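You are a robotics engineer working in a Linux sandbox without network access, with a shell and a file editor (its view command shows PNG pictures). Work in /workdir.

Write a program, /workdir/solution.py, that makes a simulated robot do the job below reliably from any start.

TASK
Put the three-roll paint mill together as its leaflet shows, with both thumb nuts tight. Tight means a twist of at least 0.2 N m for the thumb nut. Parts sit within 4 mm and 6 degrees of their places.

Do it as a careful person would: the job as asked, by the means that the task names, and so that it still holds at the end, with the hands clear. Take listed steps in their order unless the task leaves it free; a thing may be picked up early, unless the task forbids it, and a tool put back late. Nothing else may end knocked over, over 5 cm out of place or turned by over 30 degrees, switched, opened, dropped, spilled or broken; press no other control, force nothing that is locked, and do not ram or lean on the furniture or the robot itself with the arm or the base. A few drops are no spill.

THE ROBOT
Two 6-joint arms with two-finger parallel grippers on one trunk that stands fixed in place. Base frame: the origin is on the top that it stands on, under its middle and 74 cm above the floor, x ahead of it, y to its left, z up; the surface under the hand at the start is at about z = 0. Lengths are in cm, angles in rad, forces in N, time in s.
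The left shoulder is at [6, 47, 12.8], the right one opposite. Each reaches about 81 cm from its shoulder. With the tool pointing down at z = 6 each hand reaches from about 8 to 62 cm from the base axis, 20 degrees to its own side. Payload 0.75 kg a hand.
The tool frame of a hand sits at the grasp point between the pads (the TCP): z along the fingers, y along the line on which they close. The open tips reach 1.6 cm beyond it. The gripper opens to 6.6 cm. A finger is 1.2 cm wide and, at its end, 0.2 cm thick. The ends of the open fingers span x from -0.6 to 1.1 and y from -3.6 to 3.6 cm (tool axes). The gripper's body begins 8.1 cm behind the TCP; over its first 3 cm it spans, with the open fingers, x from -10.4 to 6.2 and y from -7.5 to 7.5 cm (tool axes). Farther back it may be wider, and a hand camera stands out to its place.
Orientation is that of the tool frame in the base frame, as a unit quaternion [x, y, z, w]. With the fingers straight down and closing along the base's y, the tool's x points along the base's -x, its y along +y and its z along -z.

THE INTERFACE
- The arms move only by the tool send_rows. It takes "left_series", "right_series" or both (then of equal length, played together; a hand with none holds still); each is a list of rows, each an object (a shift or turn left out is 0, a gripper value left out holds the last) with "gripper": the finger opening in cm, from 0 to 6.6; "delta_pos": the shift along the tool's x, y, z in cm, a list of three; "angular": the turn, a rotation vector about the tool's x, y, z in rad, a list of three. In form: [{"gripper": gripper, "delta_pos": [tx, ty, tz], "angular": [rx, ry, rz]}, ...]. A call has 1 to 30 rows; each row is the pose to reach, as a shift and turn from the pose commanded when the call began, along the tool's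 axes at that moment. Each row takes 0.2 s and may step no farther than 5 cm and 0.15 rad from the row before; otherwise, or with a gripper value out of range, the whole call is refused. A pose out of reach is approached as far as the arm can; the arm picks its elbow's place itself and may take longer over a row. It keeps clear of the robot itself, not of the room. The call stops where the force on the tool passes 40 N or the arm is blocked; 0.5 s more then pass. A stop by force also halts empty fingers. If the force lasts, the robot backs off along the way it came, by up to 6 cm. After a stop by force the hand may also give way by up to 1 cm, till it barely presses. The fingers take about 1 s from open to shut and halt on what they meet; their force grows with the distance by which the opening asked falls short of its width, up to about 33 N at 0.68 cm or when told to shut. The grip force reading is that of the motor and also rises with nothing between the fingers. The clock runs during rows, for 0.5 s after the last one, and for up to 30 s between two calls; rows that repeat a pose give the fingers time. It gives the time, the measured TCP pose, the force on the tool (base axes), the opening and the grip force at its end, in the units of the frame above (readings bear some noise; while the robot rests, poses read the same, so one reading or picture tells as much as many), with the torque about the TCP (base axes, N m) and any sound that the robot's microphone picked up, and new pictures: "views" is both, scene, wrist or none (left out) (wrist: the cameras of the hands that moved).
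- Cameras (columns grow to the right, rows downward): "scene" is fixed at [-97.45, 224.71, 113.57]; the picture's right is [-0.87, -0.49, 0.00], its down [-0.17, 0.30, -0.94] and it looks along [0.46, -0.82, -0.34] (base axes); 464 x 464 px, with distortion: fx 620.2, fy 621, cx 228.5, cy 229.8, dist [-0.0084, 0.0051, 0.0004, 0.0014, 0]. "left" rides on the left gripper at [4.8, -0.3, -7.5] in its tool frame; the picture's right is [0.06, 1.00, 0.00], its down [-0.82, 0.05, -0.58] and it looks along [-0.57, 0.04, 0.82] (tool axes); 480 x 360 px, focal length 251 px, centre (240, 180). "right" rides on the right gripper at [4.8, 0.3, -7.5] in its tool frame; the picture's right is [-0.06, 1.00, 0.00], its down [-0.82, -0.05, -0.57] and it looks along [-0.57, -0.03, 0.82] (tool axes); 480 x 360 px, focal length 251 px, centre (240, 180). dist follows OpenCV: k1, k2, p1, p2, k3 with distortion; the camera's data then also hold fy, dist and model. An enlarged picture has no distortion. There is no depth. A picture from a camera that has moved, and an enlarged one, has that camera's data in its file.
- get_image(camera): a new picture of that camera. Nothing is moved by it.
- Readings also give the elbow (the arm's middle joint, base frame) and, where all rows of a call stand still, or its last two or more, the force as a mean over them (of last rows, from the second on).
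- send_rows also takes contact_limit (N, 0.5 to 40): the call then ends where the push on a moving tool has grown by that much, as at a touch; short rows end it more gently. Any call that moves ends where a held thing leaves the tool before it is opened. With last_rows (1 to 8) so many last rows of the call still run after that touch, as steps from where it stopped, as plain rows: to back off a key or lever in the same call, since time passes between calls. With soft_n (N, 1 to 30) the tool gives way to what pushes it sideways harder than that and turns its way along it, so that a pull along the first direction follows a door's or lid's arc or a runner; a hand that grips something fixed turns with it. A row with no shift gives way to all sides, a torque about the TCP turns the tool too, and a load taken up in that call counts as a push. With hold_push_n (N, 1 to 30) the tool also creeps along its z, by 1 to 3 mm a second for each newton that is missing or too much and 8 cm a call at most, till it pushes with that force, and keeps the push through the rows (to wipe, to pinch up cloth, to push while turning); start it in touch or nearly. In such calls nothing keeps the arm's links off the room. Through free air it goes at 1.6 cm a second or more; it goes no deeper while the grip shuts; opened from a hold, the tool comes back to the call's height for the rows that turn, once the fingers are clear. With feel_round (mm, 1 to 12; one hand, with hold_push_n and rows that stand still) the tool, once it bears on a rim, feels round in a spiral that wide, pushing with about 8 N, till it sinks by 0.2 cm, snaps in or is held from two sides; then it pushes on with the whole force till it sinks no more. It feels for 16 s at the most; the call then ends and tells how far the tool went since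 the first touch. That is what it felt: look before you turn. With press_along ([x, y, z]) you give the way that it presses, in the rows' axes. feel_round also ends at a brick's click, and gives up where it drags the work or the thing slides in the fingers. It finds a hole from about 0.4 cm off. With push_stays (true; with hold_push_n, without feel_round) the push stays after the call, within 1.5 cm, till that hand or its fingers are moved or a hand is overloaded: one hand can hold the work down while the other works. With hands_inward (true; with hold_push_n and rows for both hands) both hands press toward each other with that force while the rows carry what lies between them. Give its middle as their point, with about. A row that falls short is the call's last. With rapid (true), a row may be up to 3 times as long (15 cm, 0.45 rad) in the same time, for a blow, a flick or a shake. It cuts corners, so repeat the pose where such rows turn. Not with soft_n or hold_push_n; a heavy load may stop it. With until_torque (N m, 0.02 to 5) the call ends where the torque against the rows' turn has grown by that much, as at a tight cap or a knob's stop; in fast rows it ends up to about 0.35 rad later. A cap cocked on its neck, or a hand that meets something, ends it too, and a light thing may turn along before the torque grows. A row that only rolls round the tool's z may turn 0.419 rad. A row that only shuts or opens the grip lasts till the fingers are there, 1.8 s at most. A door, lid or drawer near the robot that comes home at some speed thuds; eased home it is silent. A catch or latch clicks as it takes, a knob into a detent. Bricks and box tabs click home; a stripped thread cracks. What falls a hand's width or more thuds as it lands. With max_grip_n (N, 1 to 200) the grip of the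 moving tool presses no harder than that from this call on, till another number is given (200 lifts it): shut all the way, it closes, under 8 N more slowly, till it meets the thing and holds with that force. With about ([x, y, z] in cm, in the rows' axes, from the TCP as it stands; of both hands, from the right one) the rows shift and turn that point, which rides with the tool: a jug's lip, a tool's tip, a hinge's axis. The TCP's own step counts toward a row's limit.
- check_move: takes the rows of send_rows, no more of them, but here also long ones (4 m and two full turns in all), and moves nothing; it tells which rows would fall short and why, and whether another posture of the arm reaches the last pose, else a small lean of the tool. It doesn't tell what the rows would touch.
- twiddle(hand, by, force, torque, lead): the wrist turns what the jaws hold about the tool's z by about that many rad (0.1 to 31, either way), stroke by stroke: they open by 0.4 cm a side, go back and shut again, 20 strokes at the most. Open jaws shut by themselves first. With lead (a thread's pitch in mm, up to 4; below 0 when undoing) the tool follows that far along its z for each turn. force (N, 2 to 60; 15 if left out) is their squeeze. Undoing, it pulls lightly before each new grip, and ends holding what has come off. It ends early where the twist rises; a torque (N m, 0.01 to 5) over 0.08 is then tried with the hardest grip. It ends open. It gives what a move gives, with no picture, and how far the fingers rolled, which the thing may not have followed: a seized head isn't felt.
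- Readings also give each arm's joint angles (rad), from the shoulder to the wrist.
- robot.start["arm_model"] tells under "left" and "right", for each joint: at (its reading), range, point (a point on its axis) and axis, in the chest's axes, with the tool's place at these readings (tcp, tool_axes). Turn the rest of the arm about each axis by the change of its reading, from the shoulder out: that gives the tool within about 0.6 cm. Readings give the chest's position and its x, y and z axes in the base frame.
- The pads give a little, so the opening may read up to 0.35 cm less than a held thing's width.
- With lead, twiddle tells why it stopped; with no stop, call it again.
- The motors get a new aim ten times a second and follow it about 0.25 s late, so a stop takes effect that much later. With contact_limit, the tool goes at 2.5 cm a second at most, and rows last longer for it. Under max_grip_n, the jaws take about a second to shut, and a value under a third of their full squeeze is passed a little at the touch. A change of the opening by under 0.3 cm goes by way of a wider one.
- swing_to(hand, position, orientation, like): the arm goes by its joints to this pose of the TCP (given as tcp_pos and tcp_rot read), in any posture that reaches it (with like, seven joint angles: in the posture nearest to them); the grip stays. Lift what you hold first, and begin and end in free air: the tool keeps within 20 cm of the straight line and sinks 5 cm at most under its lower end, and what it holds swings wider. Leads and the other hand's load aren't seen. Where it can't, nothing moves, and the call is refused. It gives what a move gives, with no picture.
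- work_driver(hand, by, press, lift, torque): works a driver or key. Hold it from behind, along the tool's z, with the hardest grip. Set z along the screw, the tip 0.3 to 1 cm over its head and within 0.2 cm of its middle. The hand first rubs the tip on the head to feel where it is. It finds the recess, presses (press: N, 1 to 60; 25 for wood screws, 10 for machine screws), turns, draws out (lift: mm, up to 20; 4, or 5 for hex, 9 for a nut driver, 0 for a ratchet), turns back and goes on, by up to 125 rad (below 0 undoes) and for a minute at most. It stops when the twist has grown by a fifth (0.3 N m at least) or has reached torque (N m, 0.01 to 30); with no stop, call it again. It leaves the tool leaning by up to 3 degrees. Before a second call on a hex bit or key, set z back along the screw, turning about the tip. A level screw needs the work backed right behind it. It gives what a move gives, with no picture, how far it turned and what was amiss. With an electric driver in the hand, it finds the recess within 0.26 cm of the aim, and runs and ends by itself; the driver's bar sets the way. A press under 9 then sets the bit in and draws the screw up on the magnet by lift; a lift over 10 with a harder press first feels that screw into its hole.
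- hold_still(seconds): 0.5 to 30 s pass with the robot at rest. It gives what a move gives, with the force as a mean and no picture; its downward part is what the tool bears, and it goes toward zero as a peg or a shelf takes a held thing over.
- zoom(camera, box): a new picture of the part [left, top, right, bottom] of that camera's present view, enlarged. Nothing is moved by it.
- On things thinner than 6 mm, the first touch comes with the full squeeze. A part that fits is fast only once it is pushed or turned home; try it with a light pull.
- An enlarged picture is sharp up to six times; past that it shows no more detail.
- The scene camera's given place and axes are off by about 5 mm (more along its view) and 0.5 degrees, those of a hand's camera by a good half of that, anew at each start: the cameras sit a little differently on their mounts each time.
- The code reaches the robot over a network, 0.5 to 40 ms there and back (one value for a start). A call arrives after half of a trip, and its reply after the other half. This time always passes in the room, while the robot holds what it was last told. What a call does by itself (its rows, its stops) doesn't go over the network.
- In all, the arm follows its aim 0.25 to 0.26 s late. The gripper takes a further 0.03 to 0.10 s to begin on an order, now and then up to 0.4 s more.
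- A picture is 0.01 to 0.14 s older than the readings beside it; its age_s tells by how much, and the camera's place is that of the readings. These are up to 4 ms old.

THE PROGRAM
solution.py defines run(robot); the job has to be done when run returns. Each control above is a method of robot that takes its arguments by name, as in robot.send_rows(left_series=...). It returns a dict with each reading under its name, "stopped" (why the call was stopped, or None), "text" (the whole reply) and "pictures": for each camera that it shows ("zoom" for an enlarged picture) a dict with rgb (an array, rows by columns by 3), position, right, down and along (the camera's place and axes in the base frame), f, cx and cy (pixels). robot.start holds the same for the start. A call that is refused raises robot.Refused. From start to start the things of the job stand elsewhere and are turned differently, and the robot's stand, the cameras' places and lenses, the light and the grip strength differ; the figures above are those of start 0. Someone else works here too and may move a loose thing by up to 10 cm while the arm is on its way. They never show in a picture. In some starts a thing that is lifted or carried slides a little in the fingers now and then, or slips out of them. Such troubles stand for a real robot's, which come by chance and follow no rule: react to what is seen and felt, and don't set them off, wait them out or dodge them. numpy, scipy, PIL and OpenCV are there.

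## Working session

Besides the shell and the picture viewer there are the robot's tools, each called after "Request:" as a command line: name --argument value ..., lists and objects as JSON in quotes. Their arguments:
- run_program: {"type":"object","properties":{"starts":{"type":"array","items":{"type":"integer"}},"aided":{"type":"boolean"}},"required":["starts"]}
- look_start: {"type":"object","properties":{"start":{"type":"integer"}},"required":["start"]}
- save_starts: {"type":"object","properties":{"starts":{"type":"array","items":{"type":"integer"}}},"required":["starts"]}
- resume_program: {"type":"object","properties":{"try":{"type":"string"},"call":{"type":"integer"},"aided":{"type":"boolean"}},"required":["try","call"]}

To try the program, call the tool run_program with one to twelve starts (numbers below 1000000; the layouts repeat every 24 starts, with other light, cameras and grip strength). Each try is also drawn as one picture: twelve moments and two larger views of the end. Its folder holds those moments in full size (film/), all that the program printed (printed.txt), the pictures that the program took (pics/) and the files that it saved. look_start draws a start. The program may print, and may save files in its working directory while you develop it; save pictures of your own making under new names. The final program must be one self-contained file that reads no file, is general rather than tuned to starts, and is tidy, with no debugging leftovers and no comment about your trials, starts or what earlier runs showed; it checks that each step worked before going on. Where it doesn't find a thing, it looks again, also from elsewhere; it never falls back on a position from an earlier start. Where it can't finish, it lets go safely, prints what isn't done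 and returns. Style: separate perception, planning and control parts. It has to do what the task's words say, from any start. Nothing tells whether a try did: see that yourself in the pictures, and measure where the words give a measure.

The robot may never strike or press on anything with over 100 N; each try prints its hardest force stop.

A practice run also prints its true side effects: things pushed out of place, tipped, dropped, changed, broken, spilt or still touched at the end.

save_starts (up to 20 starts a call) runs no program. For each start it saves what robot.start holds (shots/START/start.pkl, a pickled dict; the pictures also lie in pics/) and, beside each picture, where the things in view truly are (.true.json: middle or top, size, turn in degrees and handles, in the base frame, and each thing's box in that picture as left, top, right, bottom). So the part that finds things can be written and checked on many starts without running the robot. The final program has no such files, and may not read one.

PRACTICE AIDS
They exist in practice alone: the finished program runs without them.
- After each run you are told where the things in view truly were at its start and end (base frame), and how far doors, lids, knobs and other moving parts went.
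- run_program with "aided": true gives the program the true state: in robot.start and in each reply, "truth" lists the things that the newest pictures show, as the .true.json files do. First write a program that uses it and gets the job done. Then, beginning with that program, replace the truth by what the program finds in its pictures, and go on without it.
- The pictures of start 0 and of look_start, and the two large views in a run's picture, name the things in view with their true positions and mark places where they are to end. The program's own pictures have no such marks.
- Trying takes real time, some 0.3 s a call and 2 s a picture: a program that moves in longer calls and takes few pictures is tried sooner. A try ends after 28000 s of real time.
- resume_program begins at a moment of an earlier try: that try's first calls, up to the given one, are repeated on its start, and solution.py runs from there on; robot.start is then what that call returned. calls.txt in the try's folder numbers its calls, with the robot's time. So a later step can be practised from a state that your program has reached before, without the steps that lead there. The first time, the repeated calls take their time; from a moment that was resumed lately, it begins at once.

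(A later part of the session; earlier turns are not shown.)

```bash
cd /workdir; cat src/e_kinematics.py src/f_planning.py
```

```text
# ======================================================================================
# Planning: the arm's kinematics and their calibration
# ======================================================================================

UPPER_ARM, FOREARM, HAND_LENGTH = np.array([5.955, 0, 30.0]), 30.0, 19.97


class Linkage:
    """One arm's six joints.  The angles are the robot's, with the left arm's signs turned round."""

    def __init__(self, start, hand):
        model = start["arm_model"][hand]
        self.shoulder = np.array(start["chest position"]) + np.array(model["point"][1]) @ start["chest axes"]
        side = 1 if hand == "right" else -1
        self.signs = np.array([side, 1, 1, side, 1, side])
        self.low, self.high = np.delete(np.array(model["range"]), 2, 0).T

    def chain(self, joints):
        """The corner of the upper arm, the elbow, the wrist and the tool's pose."""
        upper = rot(Z * joints[0]) @ rot(Y * joints[1])
        fore = upper @ rot(Y * joints[2])
        hand = fore @ rot(Z * joints[3]) @ rot(Y * joints[4]) @ rot(Z * joints[5])
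        elbow = self.shoulder + upper @ UPPER_ARM
        wrist = elbow + FOREARM * fore[:, 2]
        return elbow - UPPER_ARM[0] * upper[:, 0], elbow, wrist, pose(wrist + HAND_LENGTH * hand[:, 2], hand)

    def tool(self, joints):
        return self.chain(joints)[3]

    def solve(self, tool, margin=0.0):
        """The joints for a pose, with the elbow up and the wrist bent down, or None."""
        wrist = tool[:3, 3] - HAND_LENGTH * tool[:3, 2] - self.shoulder
        upper, crook = np.linalg.norm(UPPER_ARM), np.arctan2(UPPER_ARM[0], UPPER_ARM[2])
        cosine = (wrist @ wrist - upper ** 2 - FOREARM ** 2) / (2 * upper * FOREARM)
        if abs(cosine) >= 1:
            return None
        bend, turn = np.arccos(cosine), np.arctan2(wrist[1], wrist[0])
        lift = (np.arctan2(np.hypot(wrist[0], wrist[1]), wrist[2]) - crook
                - np.arctan2(FOREARM * np.sin(bend), upper + FOREARM * cosine))
        rest = (rot(Z * turn) @ rot(Y * (lift + bend + crook))).T @ tool[:3, :3]
        joints = np.array([turn, lift, bend + crook, np.arctan2(rest[1, 2], rest[0, 2]),
                           np.arccos(np.clip(rest[2, 2], -1, 1)), np.arctan2(rest[2, 1], -rest[2, 0])])
        in_range = (joints > self.low + margin).all() and (joints < self.high - margin).all()
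        well_posed = bend > 0.15 + 2 * margin and joints[4] > 0.2 + margin and abs(joints[3]) < 1.8 - margin
        return joints if in_range and well_posed else None


class Calibration:
    """A Kalman filter for what the readings miss: each arm's joint offsets and camera mount, and
    the place of the bolted frame, which is the landmark that they are learnt from."""

    OFFSET_SPREAD = np.array([1, 1, 1, 2.5, 2.5, 2.5]) * DEG
    DRIFT = 0.03 * DEG
    LOOK_NOISE = spread(0.03, 0.1)

    def __init__(self, start, hands):
        self.linkages = {hand: Linkage(start, hand) for hand in hands}
        self.first = {hand: 3 + 12 * k for k, hand in enumerate(hands)}
        self.mounts = {hand: inv(reading_pose(start, hand)) @ camera_pose(start["pictures"][hand]) for hand in hands}
        arm_spread = np.r_[self.OFFSET_SPREAD, [0.3] * 3, [0.3 * DEG] * 3]
        self.state = np.zeros(3 + 12 * len(hands))
        self.covariance = np.diag(np.r_[3, 3, 0.3, np.tile(arm_spread, len(hands))] ** 2)

    def offsets(self, hand):
        return self.state[self.first[hand]:][:6]

    def mount(self, hand, state=None):
        state = self.state if state is None else state
        return self.mounts[hand] @ to_pose(state[self.first[hand] + 6:][:6])

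    def camera(self, hand, reading, state=None):
        state = self.state if state is None else state
        return self.linkages[hand].tool(reading + state[self.first[hand]:][:6]) @ self.mount(hand, state)

    def frame(self, state=None):
        x, y, yaw = (self.state if state is None else state)[:3]
        return pose((x, y, 0), rot(Z * yaw))

    def place_frame(self, frame):
        self.state[:3] = frame[0, 3], frame[1, 3], heading(frame)

    def loosen(self, hand, amount):
        """Allow for a change of the offsets, as a new load or posture brings it."""
        index = self.first[hand] + np.arange(6)
        self.covariance[index, index] += np.square(amount)

    def expect(self, sighting):
        """A pose that depends on the state, its derivative and its covariance."""
        middle = sighting(self.state)
        slope = np.column_stack([to_step(inv(middle) @ sighting(self.state + 1e-5 * unit_step)) / 1e-5
                                 for unit_step in np.eye(len(self.state))])
        return middle, slope, slope @ self.covariance @ slope.T + carry(self.LOOK_NOISE, inv(middle))

    def learn(self, sighting, fit):
        """Take in a fit of such a pose that had the expected one as its prior."""
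        prior = self.state.copy()
        for _ in range(3):
            middle, slope, doubt = self.expect(sighting)
            gain = self.covariance @ slope.T @ np.linalg.inv(doubt)
            self.state = prior + gain @ (to_step(inv(middle) @ fit.place) + slope @ (self.state - prior))
        values, vectors = np.linalg.eigh(self.covariance - gain @ (doubt - fit.covariance) @ gain.T)
        self.covariance = vectors * np.maximum(values, 1e-10) @ vectors.T


def reading_pose(reply, hand):
    return pose(reply[hand + "_tcp_pos"], Rotation.from_quat(reply[hand + "_tcp_rot"]).as_matrix())


def camera_pose(picture):
    u, _, vt = np.linalg.svd(np.column_stack([picture["right"], picture["down"], picture["along"]]))
    return pose(picture["position"], u @ vt)
# ======================================================================================
# Planning: what stands where, and ways round it
# ======================================================================================


class Thing:
    """A part: loose at `place`, in the mill at `seat` (in the mill's axes), or in a hand."""

    def __init__(self, kind, place):
        self.kind, self.place, self.seat, self.held = kind, place, None, False
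        self.way_out = place[:3, :3] @ kind.way_in if kind is CRANK else Z * 5.0


class World:
    def __init__(self, calibration):
        self.calibration, self.things, self.post = calibration, [], None
        self.leaflet = leaflet_shape(46, (-40, 40))
        self.frame_found = False

    def place_of(self, thing):
        return thing.place if thing.seat is None else self.calibration.frame() @ thing.seat

    def scene(self, without=()):
        """The shapes and poses of all known things that are not in a hand."""
        scene = [(t.kind.shape, self.place_of(t)) for t in self.things if not t.held and t not in without]
        if self.frame_found and FRAME not in without:
            scene.append((FRAME, self.calibration.frame()))
        if self.post is not None and POST not in without:
            scene.append((POST, self.post))
        return scene

    def obstacles(self, without=()):
        fixed = [(TRUNK, pose()), (self.leaflet, pose())]
        fixed += [(ARM_BASE, pose(linkage.shoulder)) for linkage in self.calibration.linkages.values()]
        return self.scene(without) + fixed + [(WALLS, self.calibration.frame())] * self.frame_found


class Room:
    """Tells how much room one arm has, with the other arm at `beside`, or else parked."""

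    LINK_RADIUS, FAR = 4.0, 4.0

    def __init__(self, world, arm, opening=None, load=None, without=(), beside=None):
        """load is the points of a held part, in the tool's axes."""
        self.linkage = arm.linkage
        self.obstacles = [(shape, inv(place), apply(place, shape.centre)) for shape, place in world.obstacles(without)]
        self.points = hand_points(round(arm.opening if opening is None else opening, 1))
        if load is not None:
            self.points = np.vstack([self.points, load])
        _, _, wrist, tool = chain = arm.other.linkage.chain(arm.other.parking if beside is None else beside)
        self.other = np.vstack([self.link_points(arm.other.linkage, *chain[:3]),
                                apply(tool, HAND_BODY.corners), np.linspace(wrist, tool[:3, 3], 5)])

    @staticmethod
    def link_points(linkage, corner, elbow, wrist):
        return np.vstack([np.linspace(linkage.shoulder, corner, 7)[3:], np.linspace(elbow, wrist, 8)])

    def __call__(self, joints):
        corner, elbow, wrist, tool = self.linkage.chain(joints)
        links = self.link_points(self.linkage, corner, elbow, wrist)
        points = np.vstack([apply(tool, self.points), links])
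        radius = np.r_[np.zeros(len(self.points)), np.full(len(links), self.LINK_RADIUS)]
        room = min(self.FAR, points[:, 2].min(), (cdist(points, self.other).min(1) - radius).min() - self.LINK_RADIUS,
                   cdist(points[:len(self.points)], links[:4]).min() - self.LINK_RADIUS)
        for shape, inward, centre in self.obstacles:
            near = np.flatnonzero(((points - centre) ** 2).sum(1) < (shape.radius + radius + room) ** 2)
            if len(near):
                distance = shape.distance(apply(inward, points[near]), radius[near] + room)
                room = min(room, (distance - radius[near]).min())
        return room


JOINT_REACH = np.array([55, 55, 45, 20, 20, 12])


def joint_line(a, b, stride):
    """Joint vectors from a (left out) to b, between which no point of the arm moves much over stride."""
    return np.linspace(a, b, 1 + max(1, int(np.ceil(np.linalg.norm((b - a) * JOINT_REACH) / stride))))[1:]


def plan_route(room, start, goal, margin=2.0):
    """Waypoints from start to goal in joint space: straight if there is room, else round by a third point."""
    ends = [(q, room(q) - 0.2) for q in (start, goal)]

    def free(a, b):
        return all(room(q) > min([margin] + [r + 0.25 * np.linalg.norm((q - e) * JOINT_REACH) for e, r in ends])
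                   for q in joint_line(a, b, 1.5))

    if free(start, goal):
        return [goal]
    random, linkage = np.random.default_rng(0), room.linkage
    for scatter in np.linspace(0.1, 0.8, 400):
        via = start + random.uniform() * (goal - start) + scatter * random.normal(size=6) * [0.5, 0.5, 0.7, 0.3, 0.7, 0.5]
        if linkage.solve(linkage.tool(via), 0.05) is not None and via[4] > 0 and room(via) > margin \
                and free(start, via) and free(via, goal):
            return [via, goal]
    return None


SIGHT_LINE = unit([-0.3, 0, 1])


def plan_viewpoint(room, mount, point, distance, spin=0.0, lean=0.0):
    """Joints from which the hand's camera has a point above the fingertips in its picture.

    The tool is to lean outward from the shoulder and spin about its own axis about as much as asked."""
    away = point - room.linkage.shoulder
    outward, choices = np.arctan2(away[1], away[0]), []
    for tilt, toward, turn, scale in itertools.product((0, -0.3, 0.3, 0.55, 0.8), (0, -0.9, 0.9),
                                                       np.arange(-2.4, 2.5, 0.4), (1, 1.25)):
        axes = rot(Z * (outward + toward)) @ rot(-Y * tilt) @ rot(Z * (turn - toward)) @ DOWN
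        cost = abs(turn - spin) + 3 * abs(tilt - lean) + abs(toward) + 5 * (scale - 1)
        choices.append((cost, pose(point - axes @ (mount[:3, 3] + scale * distance * SIGHT_LINE), axes)))
    for _, tool in sorted(choices, key=lambda choice: choice[0]):
        joints = room.linkage.solve(tool, 0.1)
        if joints is not None and room(joints) > 3.0:
            return joints
    return None


HOVER = 6.0


def slant(tool):
    return np.arccos(np.clip(-tool[2, 2], -1, 1))


def line_room(room, start, end, count=4):
    """The least room on a straight move; far below zero where it is out of reach."""
    path = [room.linkage.solve(between(start, end, share), 0.06) for share in np.linspace(0, 1, count)]
    return -9.0 if any(joints is None for joints in path) else min(map(room, path))


class Transfer:
    """How a part gets to its seat: by which arm and grip, opened how wide, turned how, and let
    go how far short of the seat (where the fingers have no room there)."""

    def __init__(self, arm, grip, opening, seat, short):
        self.arm, self.grip, self.opening, self.seat, self.short = arm, grip, opening, seat, short


def plan_take(world, arm, thing, grip):
    """The best opening with which to come at a part, and what a lack of room costs; or None."""
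    tool = world.place_of(thing) @ grip.tool
    best = None
    for spare in (2.0, 1.4, 0.9):
        opening = min(FULL_OPENING, grip.width + spare)
        room = Room(world, arm, opening, without=[thing])
        least = min(line_room(room, tool, tool @ pose(-Z * HOVER)), line_room(room, tool, tool @ pose(thing.way_out @ tool[:3, :3]), 3))
        cost = 2 * max(0, 0.5 - least) + 0.3 * (2.0 - spare)
        if least > 0.05 and (best is None or cost < best[1]):
            best = opening, cost
        if least >= 0.5 or least < -1:
            break
    return best


def plan_put(world, arm, thing, grip, seat):
    """How far short of a seat the part has to be let go; None if the hand can't put it there."""
    frame, kind = world.calibration.frame(), thing.kind
    tool, way = frame @ seat @ grip.tool, frame[:3, :3] @ kind.way_in
    room = Room(world, arm, grip.width + RELEASE, without=[thing])
    for short in np.arange(0, kind.fall + 0.01, 0.1):
        end = shifted(tool, short * unit(way))
        joints = arm.linkage.solve(end, 0.06)
        if joints is not None and room(joints) > -0.05:
            least = min(line_room(room, end, shifted(tool, way)), line_room(room, end, end @ pose(-Z * HOVER)))
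            return short if least > -0.05 else None
    return None


RELEASE = 0.5


def plan_transfer(world, arms, thing, seat):
    """The cheapest way for one hand to take a part and put it in a seat, or None."""
    kind, choices = thing.kind, []
    for arm, grip in itertools.product(arms, kind.grips):
        take = world.place_of(thing) @ grip.tool
        if arm.linkage.solve(take, 0.06) is not None:
            for turn in kind.turns:
                put = world.calibration.frame() @ seat @ turn @ grip.tool
                joints = arm.linkage.solve(put, 0.06)
                if joints is not None:
                    choices.append((grip.cost + slant(take) + slant(put) + 0.05 * abs(joints[5]), arm, grip, seat @ turn))
    best, least, takes = None, np.inf, {}
    for cost, arm, grip, turned in sorted(choices, key=lambda choice: choice[0]):
        if cost >= least:
            break
        if (arm, grip) not in takes:
            takes[arm, grip] = plan_take(world, arm, thing, grip)
        if takes[arm, grip] and cost + takes[arm, grip][1] < least:
            short = plan_put(world, arm, thing, grip, turned)
            if short is not None and cost + takes[arm, grip][1] + 0.5 * short < least:
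                best, least = Transfer(arm, grip, takes[arm, grip][0], turned, short), cost + takes[arm, grip][1] + 0.5 * short
    return best
```

```bash
cd /workdir; cat src/g_arm.py src/h_eyes.py; cat dev/rec.py dev/x1.py dev/x2.py dev/x3.py dev/off.py dev/build.py
```

```text
# ======================================================================================
# Control: one arm
# ======================================================================================


class Trouble(Exception):
    """A step did not work; the message says what was seen or felt."""


class Sight:
    """The views of a hand's camera from one posture."""

    def __init__(self, arm):
        self.hand, self.reading, self.calibration = arm.hand, arm.reading, arm.calibration
        self.views = []

    def camera(self, state=None):
        return self.calibration.camera(self.hand, self.reading, state)


class Arm:
    """Moves one arm along paths of true joint angles.

    Friction makes each joint trail its command by up to PLAY, on the side it last moved to; that
    slack is tracked and added to the commands."""

    PLAY = np.array([6, 11, 5, 2, 2, 4]) * 1e-3
    ROW_SHIFT, ROW_TURN = 4.5, 0.14

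    def __init__(self, robot, hand, calibration):
        self.robot, self.hand, self.calibration, self.linkage = robot, hand, calibration, calibration.linkages[hand]
        self.other, self.slack, self.gains = None, np.zeros(6), white_balance(robot.start["pictures"][hand]["rgb"])
        self.held, self.in_hand = None, None
        self.parking = self.linkage.solve(pose(self.linkage.shoulder + (28, 0, 19), DOWN))
        self.read(robot.start)

    def read(self, reply):
        self.reading = self.linkage.signs * np.delete(reply[self.hand + "_joint angles"], 2)
        self.opening, self.reply = reply[self.hand + "_grip_width"], reply

    @property
    def joints(self):
        return self.reading + self.calibration.offsets(self.hand)

    @property
    def tool(self):
        return self.linkage.tool(self.joints)

    def load_points(self):
        return apply(self.in_hand, self.held.kind.points) if self.held else None

    def load_scene(self):
        return [(self.held.kind.shape, self.tool @ self.in_hand)] if self.held else []

    def send(self, rows, **options):
        self.read(self.robot.send_rows(**{self.hand + "_series": rows}, **options))
        return self.reply["stopped"]

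    def follow(self, path, opening=None, pressing=False, **options):
        """Play a path of joint vectors.  Where the tool may press on something, the lag that it
        leaves is kept in mind, so that the next move takes it back.  Returns why it stopped."""
        slack, last, aims = self.slack.clip(-self.PLAY, self.PLAY), self.joints, []
        for joints in path:
            moving = np.abs(joints - last) > 8e-4
            slack, last = np.where(moving, np.sign(joints - last) * self.PLAY, slack), np.where(moving, joints, last)
            aims.append(joints - self.calibration.offsets(self.hand) + slack)
        command, steps = self.reading + self.slack, []
        for a, b in itertools.pairwise([command] + aims):
            shift, turn = gap(self.linkage.tool(a), self.linkage.tool(b))
            steps += list(np.linspace(a, b, 2 + int(max(shift / self.ROW_SHIFT, turn / self.ROW_TURN) * 1.05))[1:])
        steps, stopped = steps + steps[-1:], None
        while steps and not stopped:
            origin = inv(self.linkage.tool(command))
            rows = [to_step(origin @ self.linkage.tool(joints)) for joints in steps[:20]]
            stopped = self.send([{"delta_pos": row[:3].tolist(), "angular": row[3:].tolist(),
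                                  **({} if opening is None else {"gripper": opening})} for row in rows], **options)
            command, steps = steps[:20][-1], steps[20:]
        self.slack = np.zeros(6) if stopped else command - self.reading
        if not pressing:
            self.slack = self.slack.clip(-self.PLAY, self.PLAY)
        return stopped

    def line(self, target, stride=1.5, **options):
        """Go straight to a pose."""
        start = self.tool
        shift, turn = gap(start, target)
        shares = np.linspace(0, 1, 2 + int(max(shift, 20 * turn) / stride))[1:]
        path = [self.linkage.solve(between(start, target, share)) for share in shares]
        if any(joints is None for joints in path):
            raise Trouble("a straight move leads out of the arm's reach")
        return self.follow(path, **options)

    def settle(self, target, tolerance=0.1, tries=4, **options):
        """Go straight to a pose in free air, and correct what is left."""
        for _ in range(tries):
            stopped = self.line(target, **options)
            shift, turn = gap(self.tool, target)
            if stopped or (shift < tolerance and turn < 0.1 * tolerance):
                break
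        return stopped

    def travel(self, waypoints, stride=4.0, **options):
        path = np.vstack([joint_line(a, b, stride) for a, b in itertools.pairwise([self.joints] + waypoints)])
        eased = [(2 * self.joints + path[0]) / 3] + list(path[:-1])
        return self.follow(eased + [(eased[-1] + 2 * path[-1]) / 3, path[-1]], **options)

    def grip(self, opening, **options):
        return self.send([{"gripper": opening}] * 3, **options)

    def look(self, points=None, sight=None, masked=True):
        """A picture, and an enlarged one of the part of it where some points should be."""
        fingers = (finger_shape(round(self.opening, 1)), inv(self.calibration.mount(self.hand))) if masked else None
        if sight is None:
            sight = Sight(self)
            sight.views.append(View(self.robot.get_image(camera=self.hand)["pictures"][self.hand], self.gains, fingers))
        if points is not None:
            whole = sight.views[0]
            size = np.array(whole.clear.shape[::-1])
            pixels = whole.project(apply(inv(sight.camera()), points)).clip(0, size)
            extent = size * np.clip((np.ptp(pixels, axis=0) + 16) / size, 0.2, 0.6).max()
            corner = ((pixels.min(0) + pixels.max(0) - extent) / 2).clip(0, size - extent).astype(int)
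            steps = int(extent[0] / 4) * np.array([4, 3])
            picture = self.robot.zoom(camera=self.hand, box=[*corner.tolist(), *(corner + steps).tolist()])
            sight.views.append(View(picture["pictures"]["zoom"], self.gains, fingers))
        return sight
# ======================================================================================
# Control: looking
# ======================================================================================


class Cell:
    """Both arms and what is known of the bench: moves that keep off things, and looks."""

    def __init__(self, robot):
        self.calibration = Calibration(robot.start, ("left", "right"))
        self.world = World(self.calibration)
        self.left, self.right = self.arms = [Arm(robot, hand, self.calibration) for hand in ("left", "right")]
        self.left.other, self.right.other = self.right, self.left

    def room(self, arm, without=()):
        return Room(self.world, arm, load=arm.load_points(), without=without, beside=arm.other.joints)

    def go(self, arm, joints):
        route = plan_route(self.room(arm), arm.joints, joints)
        if route is None:
            raise Trouble("there is no free way for the %s arm" % arm.hand)
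        stopped = arm.travel(route, 3.0 if arm.held else 4.5)
        if stopped:
            raise Trouble("the %s arm was stopped on its way: %s" % (arm.hand, stopped))

    def park(self, arm):
        if np.abs(arm.parking - arm.joints).max() > 0.15:
            self.go(arm, arm.parking)

    def visit(self, arm, point, distance, spin=0.0, lean=0.0):
        """Bring an arm's camera to look at a point."""
        self.park(arm.other)
        joints = plan_viewpoint(self.room(arm), self.calibration.mount(arm.hand), np.array(point), distance, spin, lean)
        if joints is None:
            raise Trouble("the %s camera can't get a view of that place" % arm.hand)
        self.go(arm, joints)

    def in_camera(self, sight, scene):
        inward = inv(sight.camera())
        return [(shape, inward @ place) for shape, place in scene]

    def fit_fingers(self, arm):
        """Learn where the camera sits on its hand from the fingertips in its picture."""
        fingers = finger_shape(round(arm.opening, 1))
        sight = arm.look(apply(arm.tool, fingers.corners[fingers.corners[:, 2] > 0]), masked=False)

        def sighting(state):
            return inv(self.calibration.mount(arm.hand, state))

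        guess, _, doubt = self.calibration.expect(sighting)
        fit = fit_shape(fingers, guess, doubt, sight.views, reaches=(14, 8, 4))
        if fit.score > 0.4:
            self.calibration.learn(sighting, fit)
        return fit

    def fit_frame(self, arm, sight, least=0.45):
        """Learn the arm's errors from a sight of the frame.  Returns whether the frame was seen."""
        def sighting(state):
            return inv(sight.camera(state)) @ self.calibration.frame(state)

        self.calibration.loosen(arm.hand, Calibration.DRIFT)
        guess, _, doubt = self.calibration.expect(sighting)
        others = self.in_camera(sight, self.world.scene([FRAME]) + arm.load_scene())
        fit = seek_shape(FRAME, guess, doubt, sight.views, others)
        if fit.score > least and fit.count > 40:
            self.calibration.learn(sighting, fit)
            return True
        return False

    def calibrate(self, arm):
        seen = 0
        for spin, lean in ((0, 0), (1.6, 0.3), (-1.6, 0.3), (0.4, 0.55), (-0.8, -0.3), (2.4, 0), (0, 0.3)):
            self.visit(arm, apply(self.calibration.frame(), (0, 0, 5)), 27, spin, lean)
            seen += self.fit_frame(arm, arm.look())
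            if seen == 5:
                return
        if seen < 3:
            raise Trouble("the %s camera does not find the frame" % arm.hand)

    def fit_thing(self, sight, kind, place, doubt, without=()):
        """A part's pose from a sight, given where it should be and the doubt in that."""
        camera, _, camera_doubt = self.calibration.expect(sight.camera)
        guess = inv(camera) @ place
        others = self.in_camera(sight, self.world.scene(without))
        fit = seek_shape(kind.shape, guess, doubt + carry(camera_doubt, inv(guess)), sight.views, others)
        fit.place = camera @ fit.place
        return fit
import pickle, time, traceback
np.set_printoptions(suppress=True, precision=2, linewidth=200)
LOG=[]; TRUTH={}; NOTES=[]
class Recorder:
    def __init__(s, robot):
        s._r=robot; s.start=robot.start; s.Refused=robot.Refused; s._keep('start',{},robot.start)
    def _keep(s,name,kw,r):
        d={k:v for k,v in r.items() if k!='pictures'}
        d['pictures']={c:{k:v for k,v in p.items() if k!='rgb'} for c,p in (r.get('pictures') or {}).items()}
        LOG.append((name,kw,d))
        for t in r.get('truth') or []:
            c=np.array(t['centre']); L=TRUTH.setdefault(t['name'],[])
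            if t['name'] in('bearing comb','thumb nut'): L[:]=[o for o in L if np.linalg.norm(c-o['centre'])>1.5]+[t]
            else: L[:]=[t]
    def __getattr__(s,name):
        def call(**kw):
            r=getattr(s._r,name)(**kw); s._keep(name,kw,r); return r
        return call
def note(tag,**kw): NOTES.append((len(LOG)-1,tag,kw))
TRUE_NAMES={'two-gear roll':'two-gear roll','brass-gear roll':'brass-gear roll','black-gear roll':'black-gear roll','bearing comb':'bearing comb','thumb nut':'thumb nut','hopper':'steel hopper','apron chute':'steel apron chute','crank':'roll mill crank'}
def true_pose(kind,t):
    return pose(t['centre'],rot(Z*np.radians(t['yaw']+(90 if kind is not CRANK else -90))))@pose(-kind.shape.centre)
def last_truth(kind,near=None):
    L=[t for t in LOG[-1][2].get('truth') or [] if t['name']==TRUE_NAMES[kind.name]]
    if near is not None: L.sort(key=lambda t:np.linalg.norm(np.array(t['centre'])-near))
    return L[0] if L else None
def fmt(p): return '%s %s'%(p[:3,3],np.degrees(rotvec(p[:3,:3])).round(1))
def recorded(f):
    def run(robot):
        t=time.process_time()
        try: f(Recorder(robot))
        except Exception: print(traceback.format_exc()[-900:])
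        finally: pickle.dump((LOG,NOTES),open('log.pkl','wb')); print('cpu %.0f'%(time.process_time()-t))
    return run
def checkpoint(c,tag):
    w=c.world; base=getattr(c,'base',0)
    pickle.dump(dict(start=c.start0,state=c.calibration.state,cov=c.calibration.covariance,post=w.post,leaf=w.leaflet.corners,truth=TRUTH,
        things=[(t.kind.name,t.place,t.seat,t.held) for t in w.things],arms=[(a.slack,a.reply,w.things.index(a.held) if a.held else None,a.in_hand) for a in c.arms],call=len(LOG)-1+base),open(f'ck_{tag}.pkl','wb'))
    print('checkpoint',tag,'call',len(LOG)-1+base)
def restore(robot,path):
    d=pickle.load(open('/workdir/runs/'+path,'rb')); robot.start=d['start']; c=Cell(robot); c.start0=d['start']; c.base=d['call']; w=c.world
    c.calibration.state,c.calibration.covariance=d['state'],d['cov']; w.post=d['post']; w.frame_found=True; w.leaflet=Shape([Polyhedron(d['leaf'],TABLE,0)]); TRUTH.update(d['truth'])
    for n,p,s,h in d['things']:
        t=Thing([k for k in LEAFLET_ORDER if k.name==n][0],p); t.seat,t.held=s,h; w.things.append(t)
    for a,(sl,rep,h,ih) in zip(c.arms,d['arms']): a.slack=sl; a.read(rep); a.held=None if h is None else w.things[h]; a.in_hand=ih
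    return c
_seek=seek_shape
def seek_shape(shape,guess,cov,views,others=(),**kw):
    f=_seek(shape,guess,cov,views,others,**kw); d=to_step(inv(guess)@f.place)
    print('   fit %.2f n%d'%(f.score,f.count),d[:3],np.degrees(d[3:]).round(1)); return f
def boot(robot):
    c=Cell(robot); c.start0=robot.start
    for arm in c.arms:
        f=c.fit_fingers(arm); print(arm.hand,'fingers',round(f.score,2),c.calibration.state[c.calibration.first[arm.hand]+6:][:3])
    c.calibration.place_frame(pose((33.5,TRUTH['roll mill crank'][0]['centre'][1]+30 if 'roll mill crank' in TRUTH else -4,0))); c.world.frame_found=True
    c.calibration.covariance[:3,:3]=np.diag([0.5,0.5,0.02])**2
    for arm in c.arms:
        c.calibrate(arm); print(arm.hand,np.degrees(c.calibration.offsets(arm.hand)),c.calibration.state[:3])
    return c
def setup(c,done=0):
    for kind in LEAFLET_ORDER:
        for t in TRUTH.get(TRUE_NAMES[kind.name],[]):
            th=Thing(kind,true_pose(kind,t)); c.world.things.append(th)
            if kind is CRANK: c.world.post=th.place.copy()
            local=inv(c.calibration.frame())@th.place
            for s in kind.seats:
                if np.linalg.norm(local[:3,3]-s[:3,3])<1.2: th.seat=s
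    L=[t for t in TRUTH['leaflet']][0]
    c.world.leaflet=leaflet_shape(55,(-32,11))
def level(kind,p):
    if 'roll' in kind.name:
        x=unit(np.cross(p[:3,1],Z)); return pose(p[:3,3],np.column_stack([x,p[:3,1],np.cross(x,p[:3,1])]))
    return p
def measure(c,arm,th,doubt):
    s=arm.look(apply(th.place,th.kind.shape.corners)); f=c.fit_thing(s,th.kind,th.place,doubt,[th]); th.place=level(th.kind,f.place); note('thing',kind=th.kind.name,place=th.place); return f
def fit_held(c,arm,doubt):
    th=arm.held; s=arm.look(); M=c.calibration.mount(arm.hand)
    f=seek_shape(th.kind.shape,inv(M)@arm.in_hand,doubt,s.views,c.in_camera(s,c.world.scene()))
    note('held',kind=th.kind.name,place=f.place,guess=inv(M)@arm.in_hand,M=M,opening=arm.opening,cam=s.camera(),frame=c.calibration.frame())
    arm.in_hand=M@f.place; return s
def status(tag,arm,th=None):
    t=last_truth(th.kind,(arm.tool@arm.in_hand)[:3,3] if arm.held else th.place[:3,3]) if th else None
    est=apply(arm.tool@arm.in_hand,th.kind.shape.centre) if arm.held else ''
    print(tag,'w',arm.opening,'F',arm.reply[arm.hand+'_wrist_force'],'est',est,'true',t and (t['centre'],t['yaw'],t['tilt']),arm.reply['stopped'] or '')
def take(c,th,seat):
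    tr=plan_transfer(c.world,c.arms,th,seat); arm,grip=tr.arm,tr.grip
    print(th.kind.name,arm.hand,'grip',fmt(grip.tool@pose(rotation=DOWN)),'open',tr.opening,'short',tr.short,'turn',np.degrees(rotvec(tr.seat[:3,:3])))
    c.park(arm.other); arm.grip(6.6)
    c.go(arm,arm.linkage.solve(th.place@grip.tool@pose(-Z*HOVER)))
    measure(c,arm,th,spread((0.5,0.5,0.2),(2,2,3)))
    arm.settle(th.place@grip.tool@pose(-Z*3),opening=tr.opening,tolerance=0.15)
    arm.settle(th.place@grip.tool,tolerance=0.15,tries=3)
    print(' off',(inv(th.place@grip.tool)@arm.tool)[:3,3])
    arm.grip(0); arm.held,th.held=th,True
    arm.in_hand=inv(grip.tool); off=(inv(arm.tool)@th.place@grip.tool)[:3,3]*[1,0,1]; arm.in_hand=shifted(arm.in_hand,off)
    arm.line(shifted(arm.tool,th.way_out))
    c.calibration.loosen(arm.hand,0.3*DEG)
    fit_held(c,arm,carry(spread((0.15,0.07,0.15),(1.5,3,1.5)),inv(arm.in_hand))); status(' lifted',arm,th)
    return tr
def bring(c,tr):
    arm=tr.arm; th=arm.held; F=c.calibration.frame; way=F()[:3,:3]@th.kind.way_in
    goal=lambda:F()@tr.seat@inv(arm.in_hand)
    look=shifted(goal(),way+Z*5); look=look@pose(X*2)
    c.go(arm,arm.linkage.solve(look))
    s=fit_held(c,arm,carry(spread((0.1,0.05,0.1),(1,2,1)),inv(arm.in_hand)))
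    s=arm.look(); print(' frame',c.fit_frame(arm,s,0.3)); status(' above',arm,th)
    arm.settle(shifted(goal(),way)); s=arm.look(); print(' frame',c.fit_frame(arm,s,0.3)); status(' hover',arm,th)
    return goal,unit(way)
def leave(c,tr):
    arm=tr.arm; th=arm.held
    arm.grip(tr.grip.width+RELEASE); arm.held,th.held=None,False; th.seat=tr.seat; th.place=c.world.place_of(th)
    arm.line(arm.tool@pose(-Z*HOVER)); arm.grip(6.6); c.calibration.loosen(arm.hand,0.3*DEG); s=arm.look(); status(' left',arm,th); c.fit_frame(arm,s,0.3)

def insert(c,tr,goal,way,tol=0.35,press=1.0):
    arm=tr.arm; kind=arm.held.kind; top=np.linalg.norm(kind.way_in); F=c.calibration.frame()[:3,:3]
    for off in ((0,0),(0,.22),(0,-.22),(.22,0),(-.22,0),(0,.4),(0,-.4)):
        aim=shifted(goal(),F@[*off,0]); arm.settle(shifted(aim,way*top),tolerance=0.12); h=top
        while h>tr.short-press:
            h=max(h-1.2,tr.short-press); arm.line(shifted(aim,way*h),pressing=True,stride=0.4); o=arm.tool[:3,3]-goal()[:3,3]; left=o@way
            if left-h>1.4: break
        arm.look(); print('  try',off,'h %.1f'%h,'off',o,'F',arm.reply[arm.hand+'_wrist_force'],(last_truth(kind,goal()[:3,3]) or {}).get('centre'))
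        if left<tr.short+tol+0.4*(tr.short>0.35): return True
def simple(c,kind,seat):
    th=[t for t in c.world.things if t.kind is kind and t.seat is None][0]
    tr=take(c,th,seat); arm=tr.arm; goal,way=bring(c,tr)
    insert(c,tr,goal,way); leave(c,tr)
def quiet(f,*a):
    import io,contextlib
    b=io.StringIO()
    with contextlib.redirect_stdout(b): r=f(*a)
    print(''.join(l+'\n' for l in b.getvalue().split('\n') if 'try' in l or 'hover' in l),end=''); return r
@recorded
def run(robot):
    c=quiet(boot,robot)
    c.visit(c.right,(35,-28,0),40); c.right.look(); c.visit(c.right,(15,-25,0),40); c.right.look()
    setup(c)
    for kind in LEAFLET_ORDER[:3]: quiet(simple,c,kind,kind.seats[0])
    checkpoint(c,'rolls')
    for seat in COMB.seats: simple(c,COMB,seat)
    checkpoint(c,'combs')
import glob,pickle,json,sys,os,time
for _f in sorted(glob.glob('/workdir/src/*.py'))+['/workdir/dev/rec.py']: exec(compile(open(_f).read(),_f,'exec'))
from PIL import Image
class Run:
    def __init__(s,name):
        s.dir=glob.glob(f'/workdir/runs/{name}*')[0]; s.log,s.notes=pickle.load(open(s.dir+'/log.pkl','rb'))
        s.files=sorted(glob.glob(s.dir+'/pics/*.png'),key=lambda f:int(os.path.basename(f).split('_')[0]))
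        s.files=[f for f in s.files if not os.path.basename(f).startswith('000')]
        s.index={}; k=0
        for i,(n,kw,r) in enumerate(s.log):
            if i==0: continue
            for c in sorted(r['pictures']): s.index[i,c]=s.files[k] if k<len(s.files) else None; k+=1
    def pic(s,i):
        c,p=list(s.log[i][2]['pictures'].items())[0]; return dict(p,rgb=np.array(Image.open(s.index[i,c]).convert('RGB')))
    def reply(s,i):
        r=dict(s.log[i][2]); r['pictures']={c:dict(p,rgb=np.array(Image.open(s.index[i,c] if i else f'{s.dir}/pics/000_{c}.png').convert('RGB'))) for c,p in r['pictures'].items()}; return r
    def truth(s,i,name): return [(t['centre'],t['yaw'],t['tilt']) for t in s.log[i][2].get('truth') or [] if name in t['name']]
def draw(view,items,others=(),scale=1,rot180=True):
    im=np.clip(view.raw,0,255).astype(np.uint8)
    if scale!=1: im=cv2.resize(im,None,fx=scale,fy=scale,interpolation=cv2.INTER_CUBIC)
    for k,(shape,place) in enumerate(items):
        e=Edges(shape,place,view,list(others)+[x for j,x in enumerate(items) if j!=k])
        if not len(e): continue
        e.search(3)
        ok=((e.quality>0.3)&(np.abs(e.offsets)<1.3)).any(1)
        for p,o in zip(e.pixels,ok):
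            cv2.circle(im,tuple(int(round(v)) for v in ((p+0.5)*scale-0.5)*8),8,(0,255,0) if o else (255,0,0),-1,cv2.LINE_AA,3)
    return np.ascontiguousarray(im[::-1,::-1]) if rot180 else im
def save(ims,cols,out='/tmp/m0.png',scale=1):
    h=max(i.shape[0] for i in ims); w=max(i.shape[1] for i in ims); rows=(len(ims)+cols-1)//cols
    M=np.zeros((rows*h,cols*w,3),np.uint8)
    for k,i in enumerate(ims): M[k//cols*h:k//cols*h+i.shape[0],k%cols*w:k%cols*w+i.shape[1]]=i
    if scale!=1: M=cv2.resize(M,None,fx=scale,fy=scale,interpolation=cv2.INTER_AREA)
    Image.fromarray(M).save(out)
def show(R,calls,cols=3,scale=1):
    ims=[]
    for i in calls:
        im=np.ascontiguousarray(R.pic(i)['rgb'][::-1,::-1]); cv2.putText(im,str(i),(5,20),0,0.7,(255,0,0),2); ims.append(im)
    save(ims,cols,scale=scale)
KINDS={k.name:k for k in LEAFLET_ORDER}
import sys,glob
src=''.join(open(f).read().rstrip('\n')+'\n\n\n' for f in sorted(glob.glob('/workdir/src/*.py'))).rstrip('\n')+'\n'
for f in sys.argv[1:]: src+='\n\n'+open('/workdir/dev/'+f+'.py').read()
open('/workdir/solution.py','w').write(src)
```

```bash
cd /workdir; ls runs runs/014_start0 runs/014_start0/film; ls pics start0/pics; cat runs/014_start0/printed.txt | tail -60
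```

```text
runs:
002_start1
003_start0
004_start0
005_start0
006_start0
007_start0
007_start8
008_start3
008_start8
009_start8
010_start0
011_start0
012_start0
013_start0
014_start0

runs/014_start0:
calls.txt
ck_combs.pkl
ck_rolls.pkl
film
film.png
log.pkl
pics
printed.txt
solution.py

runs/014_start0/film:
00_0s.png
01_23s.png
02_47s.png
03_68s.png
04_87s.png
05_104s.png
06_135s.png
07_160s.png
08_195s.png
09_230s.png
10_273s.png
11_311s.png
pics:

start0/pics:
000_left.json
000_left.png
000_right.json
000_right.png
000_scene.json
000_scene.png
 hover w 3.92 F [0.0, 0.1, -6.9] est [33.3  -4.45 13.18] true ([33.5, -4.0, 13.2], -90.0, 12) 
  try (0, 0) h -1.0 off [-0.1  -0.08  0.18] F [-0.3, -6.0, 10.7] [33.4, -4.1, 7.3]
 hover w 3.92 F [4.9, 6.2, -3.6] est [37.4  -5.1  12.71] true ([37.5, -4.5, 12.7], -90.0, 7) 
  try (0, 0) h 0.8 off [0.05 0.1  1.63] F [0.4, 1.1, -0.1] [37.5, -4.4, 8.7]
 hover w 3.92 F [2.2, -5.4, -5.5] est [29.36 -3.81 12.89] true ([29.4, -3.4, 12.8], -90.0, 30) 
  try (0, 0) h 2.2 off [ 0.24 -0.16  4.4 ] F [-3.4, 3.9, 14.4] [29.6, -3.7, 11.4]
  try (0, 0.22) h -0.5 off [-0.02 -0.12  0.45] F [-2.0, -0.5, 1.4] [29.3, -3.6, 7.5]
checkpoint rolls call 153
bearing comb right grip [1.78 0.   3.43] [  0. -15.   0.] open 3.6 short 0.2 turn [0. 0. 0.]
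   fit 0.90 n341 [-0.3  -0.56 -0.25] [-0.2  0.  -0.5]
 off [ 0.01 -0.18  0.08]
   fit 0.87 n166 [0.02 0.03 0.07] [ 0.1 -0.2 -0.6]
 lifted w 1.55 F [0.5, -0.8, -5.3] est [ 14.39 -25.39   6.5 ] true ([14.7, -24.9, 6.7], -97.0, 1) 
   fit 0.73 n169 [-0.16  0.01  0.16] [ 0.   1.5 -0.1]
   fit 0.67 n187 [ 0.02 -0.07  0.04] [-0.1  0.   0.1]
 frame True
 above w 1.55 F [-4.2, -6.6, -3.2] est [31.03  1.4  16.13] true ([31.1, 1.9, 16.1], -90.0, 1) 
   fit 0.60 n89 [-0.04  0.   -0.01] [0. 0. 0.]
 frame True
 hover w 1.55 F [6.3, 10.4, -0.6] est [33.51  0.91 12.02] true ([33.7, 1.4, 12.0], -90.0, 1) 
  try (0, 0) h -0.8 off [0.01 0.   0.55] F [-0.8, 2.3, 13.1] [33.4, 1.7, 10.2]
 left w 6.59 F [5.6, 10.3, 2.9] est  true ([33.4, 1.7, 9.8], -89.0, 0) 
   fit 0.76 n214 [0.02 0.01 0.01] [ 0.  -0.1  0. ]
bearing comb right grip [2.1  0.   3.47] [0. 0. 0.] open 3.6 short 0.0 turn [0. 0. 0.]
   fit 0.90 n305 [-0.66  0.38 -0.2 ] [ 0.3 -0.5 -1.1]
 off [-0.07  0.02  0.01]
   fit 0.77 n175 [-0.01  0.02 -0.02] [ 0.1 -0.3 -0. ]
 lifted w 1.55 F [-0.3, -0.8, -5.2] est [ 45.73 -26.31   6.32] true ([46.2, -25.6, 6.5], -5.0, 1) 
   fit 0.68 n176 [0.01 0.02 0.03] [ 0.1  0.  -0.2]
   fit 0.51 n30 [-0.04  0.16  0.17] [ 0.3 -0.   0.1]
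 frame False
 above w 1.55 F [-1.6, -3.1, -1.9] est [ 31.22 -10.09  17.23] true ([31.4, -9.6, 17.4], -89.0, 1) 
   fit 0.59 n20 [-0.02  0.05  0.04] [ 0.1 -0.   0. ]
 frame False
 hover w 1.55 F [0.5, 0.8, -4.1] est [ 33.13 -10.26  12.22] true ([33.3, -9.7, 12.3], -90.0, 1) 
  try (0, 0) h -1.0 off [0.2  0.16 1.04] F [-3.2, -5.9, 17.9] [33.6, -9.5, 11.2]
  try (0, 0.22) h -1.0 off [0.2  0.46 1.16] F [-3.7, -2.0, 19.1] [33.5, -9.2, 11.3]
  try (0, -0.22) h -1.0 off [ 0.14 -0.01  0.21] F [-1.3, -1.6, 11.3] [33.4, -9.6, 10.5]
 left w 6.59 F [2.6, 4.2, -1.3] est  true ([33.4, -9.7, 9.8], -90.0, 0) 
   fit 0.76 n170 [-0.02  0.05 -0.06] [ 0.   0.1 -0.1]
checkpoint combs call 229
cpu 8
```

View /workdir/start0/pics/000_scene.png

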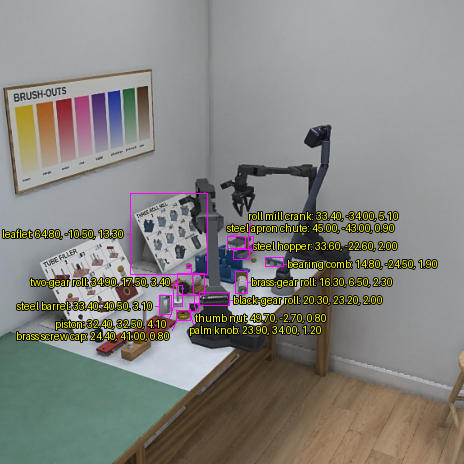

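```bash
cd /workdir; python3 -c "
import pickle
d=pickle.load(open('runs/014_start0/ck_combs.pkl','rb'))
for k,v in d['truth'].items():
    for t in v: print(k,{a:b for a,b in t.items() if a not in('name','box')})
for t in d['things']: print(t[0],t[1][:3,3].round(2),t[2] is not None)
"; tail -5 runs/014_start0/calls.txt
```

```text
two-gear roll {'centre': [33.4, -4.1, 7.3], 'size': [15.4, 5.3, 5.3], 'yaw': -90.0, 'tilt': 11, 'foot_top_z': [4.2, 10.4]}
brass-gear roll {'centre': [37.5, -4.5, 7.3], 'size': [14.3, 5.3, 5.3], 'yaw': -90.0, 'tilt': 11, 'foot_top_z': [4.2, 10.4]}
black-gear roll {'centre': [29.3, -3.6, 7.3], 'size': [14.3, 4.0, 4.0], 'yaw': -90.0, 'tilt': 14, 'foot_top_z': [4.9, 9.7]}
bearing comb {'centre': [14.8, -24.6, 1.9], 'size': [1.6, 11.2, 3.8], 'yaw': -97.0, 'tilt': 0, 'foot_top_z': [0.0, 3.8]}
bearing comb {'centre': [14.7, -24.9, 6.7], 'size': [1.6, 11.2, 3.8], 'yaw': -97.0, 'tilt': 1, 'foot_top_z': [4.8, 8.6]}
bearing comb {'centre': [26.6, -2.6, 18.9], 'size': [1.6, 11.2, 3.8], 'yaw': -92.0, 'tilt': 11, 'foot_top_z': [16.5, 21.2]}
bearing comb {'centre': [31.1, 1.9, 16.1], 'size': [1.6, 11.2, 3.8], 'yaw': -90.0, 'tilt': 1, 'foot_top_z': [14.1, 18.1]}
bearing comb {'centre': [46.4, -25.5, 1.9], 'size': [1.6, 11.2, 3.8], 'yaw': -5.0, 'tilt': 0, 'foot_top_z': [0.0, 3.8]}
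bearing comb {'centre': [46.2, -25.6, 6.5], 'size': [1.6, 11.2, 3.8], 'yaw': -5.0, 'tilt': 1, 'foot_top_z': [4.6, 8.4]}
bearing comb {'centre': [31.4, -9.6, 17.4], 'size': [1.6, 11.2, 3.8], 'yaw': -89.0, 'tilt': 1, 'foot_top_z': [15.4, 19.3]}
bearing comb {'centre': [33.4, 1.7, 9.8], 'size': [1.6, 11.2, 3.8], 'yaw': -89.0, 'tilt': 0, 'foot_top_z': [7.9, 11.7]}
bearing comb {'centre': [33.4, -9.7, 9.8], 'size': [1.6, 11.2, 3.8], 'yaw': -90.0, 'tilt': 0, 'foot_top_z': [7.9, 11.7]}
steel hopper {'centre': [33.6, -22.6, 2.0], 'size': [13.0, 4.6, 4.0], 'yaw': -108.0, 'tilt': 0, 'foot_top_z': [0.0, 4.0]}
steel apron chute {'centre': [45.0, -43.0, 0.9], 'size': [13.2, 7.8, 1.8], 'yaw': 86.0, 'tilt': 0, 'foot_top_z': [0.0, 1.8]}
roll mill crank {'centre': [33.4, -34.0, 5.1], 'size': [6.4, 2.2, 4.8], 'yaw': 90.0, 'tilt': 90, 'foot_top_z': [1.9, 8.4]}
thumb nut {'centre': [49.7, -2.7, 0.8], 'size': [2.6, 2.6, 1.5], 'yaw': 137.0, 'tilt': 0, 'foot_top_z': [0.0, 1.5]}
thumb nut {'centre': [25.7, -23.3, 0.8], 'size': [2.6, 2.6, 1.5], 'yaw': 88.0, 'tilt': 0, 'foot_top_z': [0.0, 1.5]}
piston {'centre': [32.4, 32.5, 4.1], 'size': [3.9, 3.9, 8.2], 'yaw': -90.0, 'tilt': 0, 'foot_top_z': [0.0, 8.2]}
palm knob {'centre': [23.9, 34.0, 1.2], 'size': [3.6, 3.6, 2.4], 'yaw': 90.0, 'tilt': 0, 'foot_top_z': [0.0, 2.5]}
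steel barrel {'centre': [33.4, 40.5, 3.1], 'size': [4.6, 4.6, 6.2], 'yaw': -90.0, 'tilt': 0, 'foot_top_z': [0.0, 6.2]}
leaflet {'centre': [59.8, 53.0, 13.3], 'size': [42.0, 19.3, 26.5], 'yaw': -90.0, 'tilt': 0, 'foot_top_z': [0.0, 26.5]}
brass screw cap {'centre': [24.4, 41.0, 0.8], 'size': [5.6, 5.6, 1.5], 'yaw': 90.0, 'tilt': 0, 'foot_top_z': [0.0, 1.5]}
brass nozzle {'centre': [23.9, 69.2, 2.9], 'size': [5.2, 5.2, 4.1], 'yaw': -90.0, 'tilt': 0, 'foot_top_z': [0.8, 4.9]}
two-gear roll [33.27 -4.56  7.16] True
brass-gear roll [37.39 -4.59  7.16] True
black-gear roll [29.2  -4.51  7.16] True
bearing comb [33.36  1.08  7.78] True
bearing comb [ 33.24 -10.18   7.78] True
thumb nut [49.7  -2.7   0.05] False
thumb nut [ 25.7  -23.3    0.05] False
hopper [ 33.6 -22.6   0. ] False
apron chute [ 41.91 -42.78   0.42] False
crank [ 33.4  -31.66   7.15] False
225 305.6 s get_image
226 306.9 s send_rows
227 308.6 s send_rows
228 310.5 s send_rows
229 310.5 s get_image
```

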